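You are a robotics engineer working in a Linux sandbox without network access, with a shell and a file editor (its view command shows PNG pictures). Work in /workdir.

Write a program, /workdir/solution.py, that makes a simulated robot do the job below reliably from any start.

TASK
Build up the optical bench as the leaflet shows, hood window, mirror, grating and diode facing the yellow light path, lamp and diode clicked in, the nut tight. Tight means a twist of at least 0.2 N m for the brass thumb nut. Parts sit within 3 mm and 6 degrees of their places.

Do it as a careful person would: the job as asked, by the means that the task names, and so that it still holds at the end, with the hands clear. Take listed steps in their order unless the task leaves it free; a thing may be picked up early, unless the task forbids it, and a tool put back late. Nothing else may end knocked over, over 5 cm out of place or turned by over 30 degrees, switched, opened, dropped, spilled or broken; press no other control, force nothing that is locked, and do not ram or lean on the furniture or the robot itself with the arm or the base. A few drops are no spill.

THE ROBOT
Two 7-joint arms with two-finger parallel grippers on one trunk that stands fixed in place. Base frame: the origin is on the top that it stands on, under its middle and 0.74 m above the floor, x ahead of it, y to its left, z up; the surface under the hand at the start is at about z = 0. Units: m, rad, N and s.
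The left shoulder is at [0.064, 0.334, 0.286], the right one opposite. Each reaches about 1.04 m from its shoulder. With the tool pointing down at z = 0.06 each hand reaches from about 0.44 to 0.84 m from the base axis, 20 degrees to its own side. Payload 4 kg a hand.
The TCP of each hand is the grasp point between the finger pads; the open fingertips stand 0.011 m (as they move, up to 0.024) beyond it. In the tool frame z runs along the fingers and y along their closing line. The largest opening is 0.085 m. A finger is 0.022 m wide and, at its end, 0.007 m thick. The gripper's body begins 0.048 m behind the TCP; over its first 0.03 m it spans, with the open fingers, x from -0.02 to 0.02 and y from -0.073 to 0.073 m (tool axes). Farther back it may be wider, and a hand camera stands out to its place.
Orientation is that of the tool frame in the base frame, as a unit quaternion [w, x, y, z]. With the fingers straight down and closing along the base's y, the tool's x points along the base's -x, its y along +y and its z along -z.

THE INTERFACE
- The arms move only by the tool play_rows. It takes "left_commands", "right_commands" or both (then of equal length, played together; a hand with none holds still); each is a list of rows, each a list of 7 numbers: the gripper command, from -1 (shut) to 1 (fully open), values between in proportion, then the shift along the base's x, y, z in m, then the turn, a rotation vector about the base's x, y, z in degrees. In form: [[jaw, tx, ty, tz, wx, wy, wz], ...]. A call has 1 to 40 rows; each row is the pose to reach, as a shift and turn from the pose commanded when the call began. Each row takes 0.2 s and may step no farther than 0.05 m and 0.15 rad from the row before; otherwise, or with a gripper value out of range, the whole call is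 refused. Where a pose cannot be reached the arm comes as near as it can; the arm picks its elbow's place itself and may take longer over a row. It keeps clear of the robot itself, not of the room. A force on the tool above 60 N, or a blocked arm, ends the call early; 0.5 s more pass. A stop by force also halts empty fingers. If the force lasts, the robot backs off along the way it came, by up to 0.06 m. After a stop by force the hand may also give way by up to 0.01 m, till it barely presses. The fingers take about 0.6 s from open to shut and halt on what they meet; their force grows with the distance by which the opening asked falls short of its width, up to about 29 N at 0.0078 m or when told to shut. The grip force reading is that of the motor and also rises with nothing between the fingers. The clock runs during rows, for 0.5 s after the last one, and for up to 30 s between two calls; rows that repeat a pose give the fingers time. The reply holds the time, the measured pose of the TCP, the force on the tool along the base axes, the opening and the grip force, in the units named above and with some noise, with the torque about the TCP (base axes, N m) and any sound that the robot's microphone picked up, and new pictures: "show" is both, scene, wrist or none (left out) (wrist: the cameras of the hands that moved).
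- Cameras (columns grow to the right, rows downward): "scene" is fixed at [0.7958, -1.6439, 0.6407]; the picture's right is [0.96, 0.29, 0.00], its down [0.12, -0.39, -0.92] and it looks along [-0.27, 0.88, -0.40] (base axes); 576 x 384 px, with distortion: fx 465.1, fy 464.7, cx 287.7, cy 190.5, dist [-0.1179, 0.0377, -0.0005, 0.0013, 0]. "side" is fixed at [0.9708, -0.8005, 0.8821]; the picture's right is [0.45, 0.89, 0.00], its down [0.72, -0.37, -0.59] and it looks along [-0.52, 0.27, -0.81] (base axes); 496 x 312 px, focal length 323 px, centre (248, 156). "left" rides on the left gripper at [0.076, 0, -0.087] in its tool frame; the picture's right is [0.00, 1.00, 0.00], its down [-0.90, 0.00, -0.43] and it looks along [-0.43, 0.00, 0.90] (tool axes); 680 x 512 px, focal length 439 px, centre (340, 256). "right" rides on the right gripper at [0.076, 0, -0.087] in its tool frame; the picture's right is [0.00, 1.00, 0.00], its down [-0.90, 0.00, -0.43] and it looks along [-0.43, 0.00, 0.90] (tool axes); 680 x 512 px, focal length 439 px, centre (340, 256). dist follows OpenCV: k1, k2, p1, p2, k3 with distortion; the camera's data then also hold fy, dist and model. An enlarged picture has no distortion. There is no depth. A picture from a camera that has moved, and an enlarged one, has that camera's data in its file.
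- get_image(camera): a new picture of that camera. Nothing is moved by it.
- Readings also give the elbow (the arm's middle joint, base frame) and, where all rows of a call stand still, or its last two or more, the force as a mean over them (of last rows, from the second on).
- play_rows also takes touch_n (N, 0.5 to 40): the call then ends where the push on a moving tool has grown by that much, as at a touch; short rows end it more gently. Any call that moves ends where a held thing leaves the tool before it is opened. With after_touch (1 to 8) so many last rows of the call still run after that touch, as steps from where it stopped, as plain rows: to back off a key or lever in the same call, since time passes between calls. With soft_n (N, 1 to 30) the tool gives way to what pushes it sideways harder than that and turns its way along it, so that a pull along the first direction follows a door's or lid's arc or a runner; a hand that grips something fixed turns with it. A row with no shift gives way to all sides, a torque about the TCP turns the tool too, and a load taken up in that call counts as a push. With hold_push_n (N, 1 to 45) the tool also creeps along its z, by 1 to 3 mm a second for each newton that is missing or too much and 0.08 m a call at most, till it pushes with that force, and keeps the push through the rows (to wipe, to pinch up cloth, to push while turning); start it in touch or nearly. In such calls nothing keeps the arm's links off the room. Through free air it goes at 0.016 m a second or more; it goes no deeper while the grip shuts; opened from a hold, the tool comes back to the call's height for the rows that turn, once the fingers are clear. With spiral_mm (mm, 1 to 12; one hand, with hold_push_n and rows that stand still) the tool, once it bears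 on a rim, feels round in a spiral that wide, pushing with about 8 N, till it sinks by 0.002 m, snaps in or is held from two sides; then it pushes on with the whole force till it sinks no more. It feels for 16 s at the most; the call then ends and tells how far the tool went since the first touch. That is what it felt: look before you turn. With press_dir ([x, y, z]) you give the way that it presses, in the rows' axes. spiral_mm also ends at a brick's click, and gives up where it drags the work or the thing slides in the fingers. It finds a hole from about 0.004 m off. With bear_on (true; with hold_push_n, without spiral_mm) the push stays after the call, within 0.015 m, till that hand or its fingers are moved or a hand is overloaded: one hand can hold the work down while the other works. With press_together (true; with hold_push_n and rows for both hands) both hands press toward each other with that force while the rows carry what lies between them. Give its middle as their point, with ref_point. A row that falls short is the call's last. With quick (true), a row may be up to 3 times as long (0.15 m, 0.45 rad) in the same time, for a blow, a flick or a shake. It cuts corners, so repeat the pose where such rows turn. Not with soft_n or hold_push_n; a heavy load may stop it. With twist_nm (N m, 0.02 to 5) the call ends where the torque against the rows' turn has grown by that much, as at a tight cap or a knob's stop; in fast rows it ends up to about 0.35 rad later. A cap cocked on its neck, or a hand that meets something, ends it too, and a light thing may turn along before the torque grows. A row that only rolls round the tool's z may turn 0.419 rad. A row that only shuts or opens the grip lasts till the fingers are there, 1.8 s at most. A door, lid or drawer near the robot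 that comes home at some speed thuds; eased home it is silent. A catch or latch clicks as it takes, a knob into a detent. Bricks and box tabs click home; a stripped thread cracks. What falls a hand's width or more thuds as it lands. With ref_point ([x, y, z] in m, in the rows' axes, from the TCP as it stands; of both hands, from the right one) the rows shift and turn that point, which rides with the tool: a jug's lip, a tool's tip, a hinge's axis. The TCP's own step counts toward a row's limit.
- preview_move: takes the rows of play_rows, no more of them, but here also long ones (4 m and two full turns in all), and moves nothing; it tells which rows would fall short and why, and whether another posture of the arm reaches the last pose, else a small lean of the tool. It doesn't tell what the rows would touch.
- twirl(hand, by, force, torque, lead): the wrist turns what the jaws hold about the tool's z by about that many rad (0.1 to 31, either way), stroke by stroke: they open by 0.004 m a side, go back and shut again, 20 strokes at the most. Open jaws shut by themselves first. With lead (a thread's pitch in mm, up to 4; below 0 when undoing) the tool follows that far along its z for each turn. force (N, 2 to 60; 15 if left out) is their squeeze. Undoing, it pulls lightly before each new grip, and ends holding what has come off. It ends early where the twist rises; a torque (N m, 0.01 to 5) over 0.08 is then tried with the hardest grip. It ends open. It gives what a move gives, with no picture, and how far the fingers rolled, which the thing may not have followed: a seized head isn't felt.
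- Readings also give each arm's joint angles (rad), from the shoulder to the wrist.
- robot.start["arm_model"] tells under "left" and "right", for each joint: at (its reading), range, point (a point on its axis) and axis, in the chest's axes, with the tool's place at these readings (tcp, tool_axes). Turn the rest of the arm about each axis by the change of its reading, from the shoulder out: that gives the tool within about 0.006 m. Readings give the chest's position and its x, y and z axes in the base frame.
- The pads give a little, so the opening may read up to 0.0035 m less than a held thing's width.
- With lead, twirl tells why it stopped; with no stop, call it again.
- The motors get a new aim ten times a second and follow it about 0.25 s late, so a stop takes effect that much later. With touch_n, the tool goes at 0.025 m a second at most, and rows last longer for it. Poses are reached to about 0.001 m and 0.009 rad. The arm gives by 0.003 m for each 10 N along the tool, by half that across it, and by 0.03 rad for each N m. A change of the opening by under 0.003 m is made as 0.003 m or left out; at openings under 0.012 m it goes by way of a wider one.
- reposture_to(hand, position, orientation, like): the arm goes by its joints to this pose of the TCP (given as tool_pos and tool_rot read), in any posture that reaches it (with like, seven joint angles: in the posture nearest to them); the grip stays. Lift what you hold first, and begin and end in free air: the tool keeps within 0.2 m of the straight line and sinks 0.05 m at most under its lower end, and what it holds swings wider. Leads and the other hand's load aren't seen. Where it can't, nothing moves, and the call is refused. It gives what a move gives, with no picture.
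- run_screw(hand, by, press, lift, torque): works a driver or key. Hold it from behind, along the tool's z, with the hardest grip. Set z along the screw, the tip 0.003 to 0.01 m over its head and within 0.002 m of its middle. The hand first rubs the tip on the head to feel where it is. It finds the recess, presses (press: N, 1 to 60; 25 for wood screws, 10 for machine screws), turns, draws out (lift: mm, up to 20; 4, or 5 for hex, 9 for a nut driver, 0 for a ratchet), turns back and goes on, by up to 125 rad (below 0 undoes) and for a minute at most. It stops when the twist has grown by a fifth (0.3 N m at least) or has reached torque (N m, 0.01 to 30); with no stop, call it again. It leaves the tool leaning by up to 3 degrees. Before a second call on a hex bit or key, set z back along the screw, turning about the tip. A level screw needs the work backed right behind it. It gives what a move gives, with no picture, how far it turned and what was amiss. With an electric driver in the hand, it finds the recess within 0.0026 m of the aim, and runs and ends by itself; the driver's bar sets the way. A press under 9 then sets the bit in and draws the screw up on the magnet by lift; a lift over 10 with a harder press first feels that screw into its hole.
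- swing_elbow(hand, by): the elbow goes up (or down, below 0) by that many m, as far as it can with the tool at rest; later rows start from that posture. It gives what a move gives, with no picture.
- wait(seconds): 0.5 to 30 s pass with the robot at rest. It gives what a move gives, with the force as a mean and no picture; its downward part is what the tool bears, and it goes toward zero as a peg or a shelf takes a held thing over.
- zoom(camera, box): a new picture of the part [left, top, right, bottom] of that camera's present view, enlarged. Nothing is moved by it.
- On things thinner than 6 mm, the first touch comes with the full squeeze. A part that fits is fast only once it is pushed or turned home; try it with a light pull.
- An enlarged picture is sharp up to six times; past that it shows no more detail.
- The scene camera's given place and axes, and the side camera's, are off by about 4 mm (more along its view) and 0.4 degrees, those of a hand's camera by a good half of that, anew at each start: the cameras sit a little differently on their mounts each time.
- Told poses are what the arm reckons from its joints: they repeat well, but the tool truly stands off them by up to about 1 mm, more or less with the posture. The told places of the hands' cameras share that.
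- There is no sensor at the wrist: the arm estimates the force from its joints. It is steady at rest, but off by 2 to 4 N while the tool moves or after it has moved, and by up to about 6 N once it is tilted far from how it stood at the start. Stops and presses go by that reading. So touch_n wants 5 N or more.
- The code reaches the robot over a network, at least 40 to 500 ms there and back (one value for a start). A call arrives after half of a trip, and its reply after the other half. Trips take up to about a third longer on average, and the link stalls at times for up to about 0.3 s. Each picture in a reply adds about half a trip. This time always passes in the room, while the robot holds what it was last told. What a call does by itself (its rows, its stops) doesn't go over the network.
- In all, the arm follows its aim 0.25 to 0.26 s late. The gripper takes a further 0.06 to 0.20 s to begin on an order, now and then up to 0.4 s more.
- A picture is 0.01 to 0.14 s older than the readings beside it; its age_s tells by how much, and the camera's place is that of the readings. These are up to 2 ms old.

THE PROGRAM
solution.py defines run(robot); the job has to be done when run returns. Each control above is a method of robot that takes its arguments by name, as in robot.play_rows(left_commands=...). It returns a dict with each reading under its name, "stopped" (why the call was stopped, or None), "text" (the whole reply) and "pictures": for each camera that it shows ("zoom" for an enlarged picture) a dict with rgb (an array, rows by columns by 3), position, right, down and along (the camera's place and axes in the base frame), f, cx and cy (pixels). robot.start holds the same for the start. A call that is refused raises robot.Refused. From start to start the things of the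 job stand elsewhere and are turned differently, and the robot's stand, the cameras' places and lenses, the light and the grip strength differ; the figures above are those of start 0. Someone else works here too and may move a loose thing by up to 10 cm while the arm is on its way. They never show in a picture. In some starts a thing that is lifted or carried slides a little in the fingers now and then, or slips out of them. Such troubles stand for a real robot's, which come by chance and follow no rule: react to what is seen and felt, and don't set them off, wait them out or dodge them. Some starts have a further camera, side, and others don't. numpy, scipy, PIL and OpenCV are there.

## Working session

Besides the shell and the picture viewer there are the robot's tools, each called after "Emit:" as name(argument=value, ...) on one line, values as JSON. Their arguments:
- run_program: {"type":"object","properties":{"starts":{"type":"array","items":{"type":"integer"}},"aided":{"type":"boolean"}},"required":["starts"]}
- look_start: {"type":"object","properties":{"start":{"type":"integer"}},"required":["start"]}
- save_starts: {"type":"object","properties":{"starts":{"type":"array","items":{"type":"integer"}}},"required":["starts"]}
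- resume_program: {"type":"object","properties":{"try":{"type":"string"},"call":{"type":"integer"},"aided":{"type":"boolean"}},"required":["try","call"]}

Start 0 reads:
clock: 0.0
left_tool_pos: [0.3746, -0.0375, 0.2534]
left_tool_rot: [0.0, 0.0, 1.0, 0.0]
left_contact_force: [0.0, 0.0, 0.0]
left_ft_torque: [0.0, 0.0, 0.0]
left_grip_width: 0.0852
left_finger_force: 0.1
left_joint angles: [0.75, 0.466, -0.171, 1.435, 0.08, 1.248, 2.211]
left_elbow: [0.2011, 0.2059, 0.662]
right_tool_pos: [0.3684, -0.4726, 0.3214]
right_tool_rot: [0.0, 0.0, 1.0, 0.0]
right_contact_force: [0.0, 0.0, 0.0]
right_ft_torque: [0.0, 0.0, 0.0]
right_grip_width: 0.0852
right_finger_force: 0.0
right_joint angles: [0.002, 0.077, 0.478, 1.74, -0.037, 1.333, -2.656]
right_elbow: [0.0949, -0.3359, 0.7051]
chest position: [0.0001, 0.0, 0.2859]
chest axes: [[1.0, 0.0, 0.0], [0.0, 1.0, 0.0], [0.0, 0.0, 1.0]]
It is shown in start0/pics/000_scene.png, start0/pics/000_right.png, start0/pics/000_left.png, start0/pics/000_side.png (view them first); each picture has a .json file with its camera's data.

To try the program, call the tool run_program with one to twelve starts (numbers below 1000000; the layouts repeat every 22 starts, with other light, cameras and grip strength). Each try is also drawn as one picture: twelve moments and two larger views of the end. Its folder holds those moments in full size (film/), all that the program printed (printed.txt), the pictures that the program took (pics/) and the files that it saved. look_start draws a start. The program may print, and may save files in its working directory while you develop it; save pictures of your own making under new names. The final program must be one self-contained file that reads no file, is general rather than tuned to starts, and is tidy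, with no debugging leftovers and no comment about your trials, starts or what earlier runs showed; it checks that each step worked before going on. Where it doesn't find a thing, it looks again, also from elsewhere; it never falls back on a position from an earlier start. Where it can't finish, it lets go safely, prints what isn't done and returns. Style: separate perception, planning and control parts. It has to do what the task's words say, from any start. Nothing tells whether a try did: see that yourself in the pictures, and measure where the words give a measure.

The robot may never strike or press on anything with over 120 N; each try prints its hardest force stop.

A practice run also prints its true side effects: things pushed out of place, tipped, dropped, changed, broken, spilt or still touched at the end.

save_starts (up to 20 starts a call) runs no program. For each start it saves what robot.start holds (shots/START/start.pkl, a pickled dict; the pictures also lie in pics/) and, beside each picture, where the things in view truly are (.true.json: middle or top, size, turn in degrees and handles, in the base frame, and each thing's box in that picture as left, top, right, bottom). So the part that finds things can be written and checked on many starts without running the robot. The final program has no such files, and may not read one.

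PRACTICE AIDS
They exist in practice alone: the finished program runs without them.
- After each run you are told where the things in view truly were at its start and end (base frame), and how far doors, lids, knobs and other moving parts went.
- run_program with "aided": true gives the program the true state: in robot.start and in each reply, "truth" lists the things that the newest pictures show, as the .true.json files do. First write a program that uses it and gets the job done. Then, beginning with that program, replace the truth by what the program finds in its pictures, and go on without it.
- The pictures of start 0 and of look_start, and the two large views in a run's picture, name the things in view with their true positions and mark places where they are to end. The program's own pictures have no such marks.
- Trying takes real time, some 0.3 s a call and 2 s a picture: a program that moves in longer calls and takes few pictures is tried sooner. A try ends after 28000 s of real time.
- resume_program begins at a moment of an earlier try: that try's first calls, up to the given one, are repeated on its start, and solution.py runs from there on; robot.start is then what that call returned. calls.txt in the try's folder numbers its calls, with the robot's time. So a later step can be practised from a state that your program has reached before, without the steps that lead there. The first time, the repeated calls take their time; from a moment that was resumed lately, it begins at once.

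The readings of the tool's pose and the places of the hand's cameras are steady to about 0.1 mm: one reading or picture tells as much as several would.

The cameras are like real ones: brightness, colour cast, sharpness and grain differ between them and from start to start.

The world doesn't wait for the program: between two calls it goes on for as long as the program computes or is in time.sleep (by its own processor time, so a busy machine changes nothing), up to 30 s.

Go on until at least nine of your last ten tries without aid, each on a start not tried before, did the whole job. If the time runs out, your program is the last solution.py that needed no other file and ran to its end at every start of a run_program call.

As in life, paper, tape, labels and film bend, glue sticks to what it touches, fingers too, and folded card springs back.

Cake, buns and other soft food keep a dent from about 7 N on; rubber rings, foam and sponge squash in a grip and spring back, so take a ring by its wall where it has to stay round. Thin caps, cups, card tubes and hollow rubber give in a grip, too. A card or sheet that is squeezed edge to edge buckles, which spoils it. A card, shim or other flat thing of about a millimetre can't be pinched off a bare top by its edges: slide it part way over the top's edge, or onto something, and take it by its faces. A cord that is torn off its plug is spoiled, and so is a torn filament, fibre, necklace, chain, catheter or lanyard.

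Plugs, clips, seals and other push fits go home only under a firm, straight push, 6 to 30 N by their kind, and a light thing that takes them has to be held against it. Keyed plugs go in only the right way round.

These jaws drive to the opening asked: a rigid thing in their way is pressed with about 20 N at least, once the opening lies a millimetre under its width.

```bash
cd /workdir; ls -laR . | head -50; for f in start0/pics/*.json; do echo $f; cat $f; echo; done; nproc; free -g; python3 -V
```

```text
.:
total 16
drwxr-xr-x  4 agent agent 4096 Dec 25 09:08 .
drwxr-xr-x 22 root  root  4096 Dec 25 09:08 ..
drwxr-xr-x  2 agent agent 4096 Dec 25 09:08 pics
drwxr-xr-x  3 agent agent 4096 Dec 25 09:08 start0

./pics:
total 8
drwxr-xr-x 2 agent agent 4096 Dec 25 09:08 .
drwxr-xr-x 4 agent agent 4096 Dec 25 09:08 ..

./start0:
total 12
drwxr-xr-x 3 agent agent 4096 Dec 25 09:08 .
drwxr-xr-x 4 agent agent 4096 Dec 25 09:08 ..
drwxr-xr-x 2 agent agent 4096 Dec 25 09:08 pics

./start0/pics:
total 1564
drwxr-xr-x 2 agent agent   4096 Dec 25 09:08 .
drwxr-xr-x 3 agent agent   4096 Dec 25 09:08 ..
-rw-r--r-- 1 agent agent    196 Jan  1  1970 000_left.json
-rw-r--r-- 1 agent agent 456504 Jan  1  1970 000_left.png
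-rw-r--r-- 1 agent agent    196 Jan  1  1970 000_right.json
-rw-r--r-- 1 agent agent 483607 Jan  1  1970 000_right.png
-rw-r--r-- 1 agent agent    275 Jan  1  1970 000_scene.json
-rw-r--r-- 1 agent agent 338788 Jan  1  1970 000_scene.png
-rw-r--r-- 1 agent agent    196 Jan  1  1970 000_side.json
-rw-r--r-- 1 agent agent 287996 Jan  1  1970 000_side.png
start0/pics/000_left.json
{"position": [0.2987, -0.0377, 0.3401], "right": [0.0028, 1.0, 0.0015], "down": [0.9027, -0.0032, 0.4303], "along": [0.4303, 0.0001, -0.9027], "f": 439.4, "cx": 340.0, "cy": 256.0, "age_s": 0.026}
start0/pics/000_right.json
{"position": [0.292, -0.4719, 0.4083], "right": [0.0023, 1.0, 0.0008], "down": [0.9027, -0.0023, 0.4303], "along": [0.4303, -0.0002, -0.9027], "f": 439.4, "cx": 340.0, "cy": 256.0, "age_s": 0.053}
start0/pics/000_scene.json
{"position": [0.7958, -1.6439, 0.6407], "right": [0.957, 0.2901, 0.0], "down": [0.1171, -0.3862, -0.915], "along": [-0.2655, 0.8756, -0.4036], "f": 465.1, "cx": 287.7, "cy": 190.5, "fy": 464.7, "dist": [-0.1179, 0.0377, -0.0005, 0.0013, 0], "model": "radial", "age_s": 0.024}
start0/pics/000_side.json
{"position": [0.9708, -0.8005, 0.8821], "right": [0.454, 0.891, 0.0], "down": [0.7204, -0.3671, -0.5884], "along": [-0.5243, 0.2671, -0.8086], "f": 322.8, "cx": 248.0, "cy": 156.0, "age_s": 0.046}
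2
               total        used        free      shared  buff/cache   available
Mem:               3           0           3           0           0           3
Swap:              0           0           0
Python 3.13.15
```

View /workdir/start0/pics/000_scene.png

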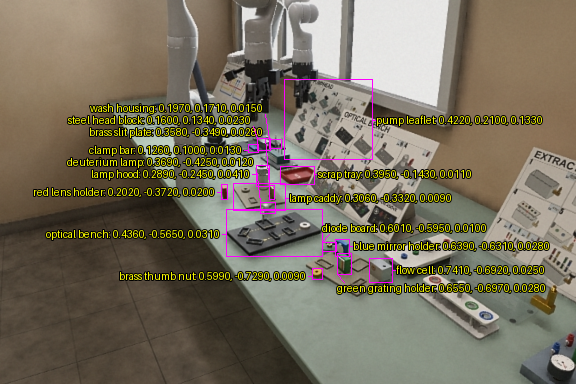

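View /workdir/start0/pics/000_right.png

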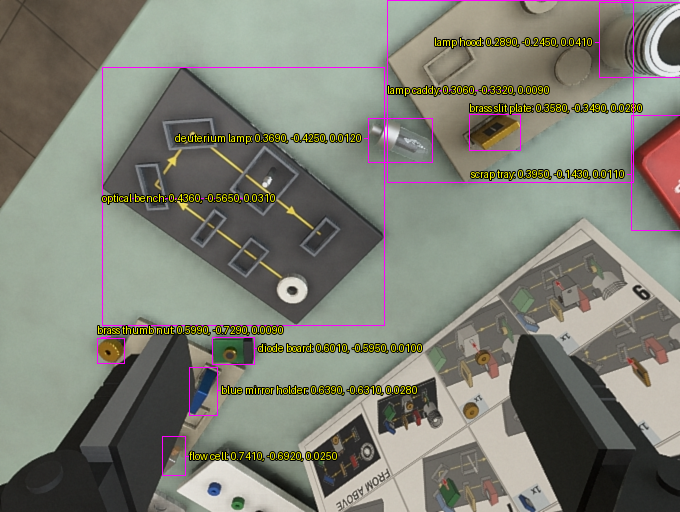

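View /workdir/start0/pics/000_left.png

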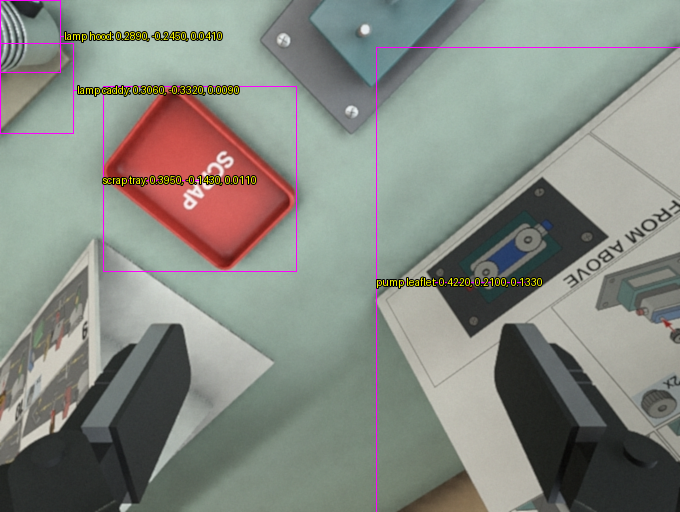

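View /workdir/start0/pics/000_side.png

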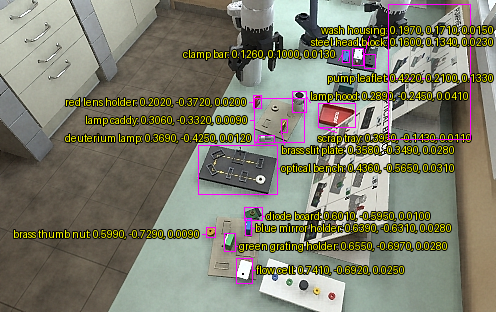

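Emit:
save_starts(starts=[0,1,2,3,4,5,6,7,8,9,10,11,12,13,14,15,16,17,18,19])

```text
shots/0: start.pkl, pics/000_scene.true.json, pics/000_right.true.json, pics/000_left.true.json, pics/000_side.true.json
shots/1: start.pkl, pics/000_scene.true.json, pics/000_right.true.json, pics/000_left.true.json, pics/000_side.true.json
shots/2: start.pkl, pics/000_scene.true.json, pics/000_right.true.json, pics/000_left.true.json, pics/000_side.true.json
shots/3: start.pkl, pics/000_scene.true.json, pics/000_right.true.json, pics/000_left.true.json, pics/000_side.true.json
shots/4: start.pkl, pics/000_scene.true.json, pics/000_right.true.json, pics/000_left.true.json, pics/000_side.true.json
shots/5: start.pkl, pics/000_scene.true.json, pics/000_right.true.json, pics/000_left.true.json, pics/000_side.true.json
shots/6: start.pkl, pics/000_scene.true.json, pics/000_right.true.json, pics/000_left.true.json, pics/000_side.true.json
shots/7: start.pkl, pics/000_scene.true.json, pics/000_right.true.json, pics/000_left.true.json, pics/000_side.true.json
shots/8: start.pkl, pics/000_scene.true.json, pics/000_right.true.json, pics/000_left.true.json, pics/000_side.true.json
shots/9: start.pkl, pics/000_scene.true.json, pics/000_right.true.json, pics/000_left.true.json, pics/000_side.true.json
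shots/10: start.pkl, pics/000_scene.true.json, pics/000_right.true.json, pics/000_left.true.json, pics/000_side.true.json
shots/11: start.pkl, pics/000_scene.true.json, pics/000_right.true.json, pics/000_left.true.json, pics/000_side.true.json
shots/12: start.pkl, pics/000_scene.true.json, pics/000_right.true.json, pics/000_left.true.json, pics/000_side.true.json
shots/13: start.pkl, pics/000_scene.true.json, pics/000_right.true.json, pics/000_left.true.json, pics/000_side.true.json
shots/14: start.pkl, pics/000_scene.true.json, pics/000_right.true.json, pics/000_left.true.json, pics/000_side.true.json
shots/15: start.pkl, pics/000_scene.true.json, pics/000_right.true.json, pics/000_left.true.json, pics/000_side.true.json
shots/16: start.pkl, pics/000_scene.true.json, pics/000_right.true.json, pics/000_left.true.json, pics/000_side.true.json
shots/17: start.pkl, pics/000_scene.true.json, pics/000_right.true.json, pics/000_left.true.json, pics/000_side.true.json
shots/18: start.pkl, pics/000_scene.true.json, pics/000_right.true.json, pics/000_left.true.json, pics/000_side.true.json
shots/19: start.pkl, pics/000_scene.true.json, pics/000_right.true.json, pics/000_left.true.json, pics/000_side.true.json
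```

Emit:
save_starts(starts=[20,21])

```text
shots/20: start.pkl, pics/000_scene.true.json, pics/000_right.true.json, pics/000_left.true.json, pics/000_side.true.json
shots/21: start.pkl, pics/000_scene.true.json, pics/000_right.true.json, pics/000_left.true.json, pics/000_side.true.json
```

```bash
cd /workdir; ls -la shots/0 shots/0/pics; cat shots/0/pics/000_right.true.json; echo; cat shots/0/pics/000_side.true.json; python3 -c "
import pickle
d=pickle.load(open('shots/0/start.pkl','rb'))
for k,v in d.items():
    if k=='pictures':
        for c,p in v.items(): print(c,{a:(b.shape if hasattr(b,'shape') else b) for a,b in p.items()})
    else: print(k,repr(v))
"; pip list 2>/dev/null
```

```text
shots/0:
total 3160
drwxr-xr-x  3 agent agent    4096 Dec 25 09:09 .
drwxr-xr-x 24 agent agent    4096 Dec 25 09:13 ..
drwxr-xr-x  2 agent agent    4096 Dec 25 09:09 pics
-rw-r--r--  1 agent agent 3221946 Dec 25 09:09 start.pkl

shots/0/pics:
total 1548
drwxr-xr-x 2 agent agent   4096 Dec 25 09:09 .
drwxr-xr-x 3 agent agent   4096 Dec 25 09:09 ..
-rw-r--r-- 1 agent agent    196 Jan  1  1970 000_left.json
-rw-r--r-- 1 agent agent 466838 Jan  1  1970 000_left.png
-rw-r--r-- 1 agent agent   2446 Jan  1  1970 000_left.true.json
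-rw-r--r-- 1 agent agent    196 Jan  1  1970 000_right.json
-rw-r--r-- 1 agent agent 478156 Jan  1  1970 000_right.png
-rw-r--r-- 1 agent agent   2625 Jan  1  1970 000_right.true.json
-rw-r--r-- 1 agent agent    275 Jan  1  1970 000_scene.json
-rw-r--r-- 1 agent agent 322341 Jan  1  1970 000_scene.png
-rw-r--r-- 1 agent agent   2805 Jan  1  1970 000_scene.true.json
-rw-r--r-- 1 agent agent    196 Jan  1  1970 000_side.json
-rw-r--r-- 1 agent agent 271263 Jan  1  1970 000_side.png
-rw-r--r-- 1 agent agent   2795 Jan  1  1970 000_side.true.json
{"time_s": 0.0, "things": [{"name": "optical bench", "centre": [0.436, -0.565, 0.031], "size": [0.23, 0.136, 0.062], "yaw": -131.0, "tilt": 0, "foot_top_z": [0.0, 0.062], "box": [102, 67, 384, 325]}, {"name": "red lens holder", "centre": [0.202, -0.372, 0.02], "size": [0.014, 0.03, 0.04], "yaw": 30.0, "tilt": 0, "foot_top_z": [0.0, 0.04]}, {"name": "brass slit plate", "centre": [0.358, -0.349, 0.028], "size": [0.006, 0.032, 0.04], "yaw": 37.0, "tilt": 0, "foot_top_z": [0.008, 0.048], "box": [469, 114, 520, 150]}, {"name": "blue mirror holder", "centre": [0.639, -0.631, 0.028], "size": [0.015, 0.034, 0.04], "yaw": -122.0, "tilt": 0, "foot_top_z": [0.008, 0.048], "box": [189, 367, 217, 415]}, {"name": "green grating holder", "centre": [0.655, -0.697, 0.028], "size": [0.019, 0.034, 0.04], "yaw": -136.0, "tilt": 0, "foot_top_z": [0.008, 0.048]}, {"name": "flow cell", "centre": [0.741, -0.692, 0.025], "size": [0.03, 0.053, 0.034], "yaw": 47.0, "tilt": 0, "foot_top_z": [0.008, 0.042], "box": [162, 436, 185, 475]}, {"name": "lamp hood", "centre": [0.289, -0.245, 0.041], "size": [0.052, 0.046, 0.066], "yaw": 131.0, "tilt": 0, "foot_top_z": [0.008, 0.074], "box": [599, 2, 680, 77]}, {"name": "diode board", "centre": [0.601, -0.595, 0.01], "size":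 [0.014, 0.03, 0.044], "yaw": 131.0, "tilt": 86, "foot_top_z": [0.0, 0.019], "box": [212, 337, 254, 364]}, {"name": "deuterium lamp", "centre": [0.369, -0.425, 0.012], "size": [0.026, 0.026, 0.056], "yaw": -26.0, "tilt": 94, "foot_top_z": [-0.008, 0.032], "box": [368, 118, 432, 162]}, {"name": "brass thumb nut", "centre": [0.599, -0.729, 0.009], "size": [0.026, 0.026, 0.015], "yaw": 22.0, "tilt": 11, "foot_top_z": [-0.002, 0.02], "box": [97, 338, 124, 363]}, {"name": "scrap tray", "centre": [0.395, -0.143, 0.011], "size": [0.09, 0.12, 0.022], "yaw": -45.0, "tilt": 0, "foot_top_z": [0.0, 0.022], "box": [631, 115, 680, 230]}, {"name": "pump leaflet", "centre": [0.422, 0.21, 0.133], "size": [0.42, 0.193, 0.265], "yaw": -45.0, "tilt": 0, "foot_top_z": [0.0, 0.265]}, {"name": "lamp caddy", "centre": [0.306, -0.332, 0.009], "size": [0.17, 0.13, 0.018], "yaw": -53.0, "tilt": 0, "foot_top_z": [0.0, 0.018], "box": [387, 0, 633, 182]}, {"name": "steel head block", "centre": [0.16, 0.134, 0.023], "size": [0.1, 0.034, 0.03], "yaw": -45.0, "tilt": 0, "foot_top_z": [0.008, 0.038]}, {"name": "wash housing", "centre": [0.197, 0.171, 0.015], "size": [0.07, 0.034, 0.014], "yaw": -45.0, "tilt": 0, "foot_top_z": [0.008, 0.022]}, {"name": "clamp bar", "centre": [0.126, 0.1, 0.013], "size": [0.07, 0.022, 0.009], "yaw": -45.0, "tilt": 0, "foot_top_z": [0.008, 0.017]}]}
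{"time_s": 0.0, "things": [{"name": "optical bench", "centre": [0.436, -0.565, 0.031], "size": [0.23, 0.136, 0.062], "yaw": -131.0, "tilt": 0, "foot_top_z": [0.0, 0.062], "box": [198, 145, 277, 194]}, {"name": "red lens holder", "centre": [0.202, -0.372, 0.02], "size": [0.014, 0.03, 0.04], "yaw": 30.0, "tilt": 0, "foot_top_z": [0.0, 0.04], "box": [253, 95, 261, 108]}, {"name": "brass slit plate", "centre": [0.358, -0.349, 0.028], "size": [0.006, 0.032, 0.04], "yaw": 37.0, "tilt": 0, "foot_top_z": [0.008, 0.048], "box": [281, 119, 287, 132]}, {"name": "blue mirror holder", "centre": [0.639, -0.631, 0.028], "size": [0.015, 0.034, 0.04], "yaw": -122.0, "tilt": 0, "foot_top_z": [0.008, 0.048], "box": [245, 218, 251, 235]}, {"name": "green grating holder", "centre": [0.655, -0.697, 0.028], "size": [0.019, 0.034, 0.04], "yaw": -136.0, "tilt": 0, "foot_top_z": [0.008, 0.048], "box": [224, 233, 235, 251]}, {"name": "flow cell", "centre": [0.741, -0.692, 0.025], "size": [0.03, 0.053, 0.034], "yaw": 47.0, "tilt": 0, "foot_top_z": [0.008, 0.042], "box": [236, 258, 252, 283]}, {"name": "lamp hood", "centre": [0.289, -0.245, 0.041], "size": [0.052, 0.046, 0.066], "yaw": 131.0, "tilt": 0, "foot_top_z": [0.008, 0.074], "box": [292, 91, 306, 112]}, {"name": "diode board", "centre": [0.601, -0.595, 0.01], "size": [0.014, 0.03, 0.044], "yaw": 131.0, "tilt": 86, "foot_top_z": [0.0, 0.019], "box": [244, 207, 262, 220]}, {"name": "deuterium lamp", "centre": [0.369, -0.425, 0.012], "size": [0.026, 0.026, 0.056], "yaw": -26.0, "tilt": 94, "foot_top_z": [-0.008, 0.032], "box": [258, 135, 274, 142]}, {"name": "brass thumb nut", "centre": [0.599, -0.729, 0.009], "size": [0.026, 0.026, 0.015], "yaw": 22.0, "tilt": 11, "foot_top_z": [-0.002, 0.02], "box": [206, 227, 215, 237]}, {"name": "scrap tray",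 "centre": [0.395, -0.143, 0.011], "size": [0.09, 0.12, 0.022], "yaw": -45.0, "tilt": 0, "foot_top_z": [0.0, 0.022], "box": [318, 103, 355, 127]}, {"name": "pump leaflet", "centre": [0.422, 0.21, 0.133], "size": [0.42, 0.193, 0.265], "yaw": -45.0, "tilt": 0, "foot_top_z": [0.0, 0.265], "box": [388, 4, 470, 139]}, {"name": "lamp caddy", "centre": [0.306, -0.332, 0.009], "size": [0.17, 0.13, 0.018], "yaw": -53.0, "tilt": 0, "foot_top_z": [0.0, 0.018], "box": [254, 98, 304, 142]}, {"name": "steel head block", "centre": [0.16, 0.134, 0.023], "size": [0.1, 0.034, 0.03], "yaw": -45.0, "tilt": 0, "foot_top_z": [0.008, 0.038], "box": [352, 48, 363, 65]}, {"name": "wash housing", "centre": [0.197, 0.171, 0.015], "size": [0.07, 0.034, 0.014], "yaw": -45.0, "tilt": 0, "foot_top_z": [0.008, 0.022], "box": [364, 54, 375, 68]}, {"name": "clamp bar", "centre": [0.126, 0.1, 0.013], "size": [0.07, 0.022, 0.009], "yaw": -45.0, "tilt": 0, "foot_top_z": [0.008, 0.017], "box": [342, 50, 349, 62]}]}stopped None
text 'clock: 0.0\nleft_tool_pos: [0.3746, -0.0375, 0.2534]\nleft_tool_rot: [0.0, 0.0, 1.0, 0.0]\nleft_contact_force: [0.0, 0.0, 0.0]\nleft_ft_torque: [0.0, 0.0, 0.0]\nleft_grip_width: 0.0852\nleft_finger_force: 0.1\nleft_joint angles: [0.75, 0.466, -0.171, 1.435, 0.08, 1.248, 2.211]\nleft_elbow: [0.2011, 0.2059, 0.662]\nright_tool_pos: [0.3684, -0.4726, 0.3214]\nright_tool_rot: [0.0, 0.0, 1.0, 0.0]\nright_contact_force: [0.0, 0.0, 0.0]\nright_ft_torque: [0.0, 0.0, 0.0]\nright_grip_width: 0.0852\nright_finger_force: 0.0\nright_joint angles: [0.002, 0.077, 0.478, 1.74, -0.037, 1.333, -2.656]\nright_elbow: [0.0949, -0.3359, 0.7051]\nchest position: [0.0001, 0.0, 0.2859]\nchest axes: [[1.0, 0.0, 0.0], [0.0, 1.0, 0.0], [0.0, 0.0, 1.0]]'
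clock 0.0
left_tool_pos [0.3746, -0.0375, 0.2534]
left_tool_rot [0.0, 0.0, 1.0, 0.0]
left_contact_force [0.0, 0.0, 0.0]
left_ft_torque [0.0, 0.0, 0.0]
left_grip_width 0.0852
left_finger_force 0.1
left_joint angles [0.75, 0.466, -0.171, 1.435, 0.08, 1.248, 2.211]
left_elbow [0.2011, 0.2059, 0.662]
right_tool_pos [0.3684, -0.4726, 0.3214]
right_tool_rot [0.0, 0.0, 1.0, 0.0]
right_contact_force [0.0, 0.0, 0.0]
right_ft_torque [0.0, 0.0, 0.0]
right_grip_width 0.0852
right_finger_force 0.0
right_joint angles [0.002, 0.077, 0.478, 1.74, -0.037, 1.333, -2.656]
right_elbow [0.0949, -0.3359, 0.7051]
chest position [0.0001, 0.0, 0.2859]
chest axes [[1.0, 0.0, 0.0], [0.0, 1.0, 0.0], [0.0, 0.0, 1.0]]
scene {'position': (3,), 'right': (3,), 'down': (3,), 'along': (3,), 'f': 465.1, 'cx': 287.7, 'cy': 190.5, 'fy': 464.7, 'dist': (5,), 'model': 'radial', 'age_s': 0.024, 'rgb': (384, 576, 3)}
right {'position': (3,), 'right': (3,), 'down': (3,), 'along': (3,), 'f': 439.4, 'cx': 340.0, 'cy': 256.0, 'age_s': 0.053, 'rgb': (512, 680, 3)}
left {'position': (3,), 'right': (3,), 'down': (3,), 'along': (3,), 'f': 439.4, 'cx': 340.0, 'cy': 256.0, 'age_s': 0.026, 'rgb': (512, 680, 3)}
side {'position': (3,), 'right': (3,), 'down': (3,), 'along': (3,), 'f': 322.8, 'cx': 248.0, 'cy': 156.0, 'age_s': 0.046, 'rgb': (312, 496, 3)}
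arm_model {'left': {'at': [0.75102, 0.46635, -0.17087, 1.43466, 0.08063, 1.24756, 2.2122], 'range': [[-3.05433, 3.05433], [-2.19911, 2.19911], [-3.05433, 3.05433], [0.03491, 2.53073], [-3.05433, 3.05433], [-2.04204, 2.04204], [-3.05433, 3.05433]], 'point': [[0.06, 0.33, -0.1283], [0.0637, 0.3339, 0.0], [0.1372, 0.274, 0.188], [0.2013, 0.2056, 0.3764], [0.3145, 0.0432, 0.3106], [0.3744, -0.0374, 0.277], [0.3743, -0.0375, 0.1095]], 'axis': [[0.0, 0.0, -1.0], [0.6824, 0.7309, 0.0], [0.3286, -0.3068, 0.8932], [0.7835, 0.6167, -0.0764], [0.5671, -0.7599, -0.3177], [0.8014, 0.5981, 0.0], [0.0, 0.0, -1.0]], 'slides': [False, False, False, False, False, False, False], 'tcp': [0.3743, -0.0375, -0.0325], 'tool_axes': [[-1.0, 0.0002, 0.0], [0.0002, 1.0, 0.0], [0.0, 0.0, -1.0]]}, 'right': {'at': [0.00087, 0.07662, 0.47839, 1.74044, -0.03595, 1.33308, -2.65709], 'range': [[-3.05433, 3.05433], [-2.19911, 2.19911], [-3.05433, 3.05433], [0.03491, 2.53073], [-3.05433, 3.05433], [-2.04204, 2.04204], [-3.05433, 3.05433]], 'point': [[0.06, -0.33, -0.1283], [0.06, -0.3354, 0.0], [0.0761, -0.3417, 0.2098], [0.0951, -0.3361, 0.4193], [0.2773, -0.4248, 0.3701], [0.3685, -0.4726, 0.3451], [0.3686, -0.4725, 0.1777]], 'axis': [[0.0, 0.0, 1.0], [-0.001, 1.0, 0.0], [-0.0765, -0.0001, -0.9971], [0.4581, 0.8882, -0.0352], [-0.8599, 0.4529, 0.2354], [0.4659, 0.8848, -0.0003], [0.0, 0.0003, 1.0]], 'slides': [False, False, False, False, False, False, False], 'tcp': [0.3686, -0.4726, 0.0356], 'tool_axes': [[-1.0, 0.0001, 0.0], [0.0001, 1.0, -0.0003], [0.0, -0.0003, -1.0]]}}
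```

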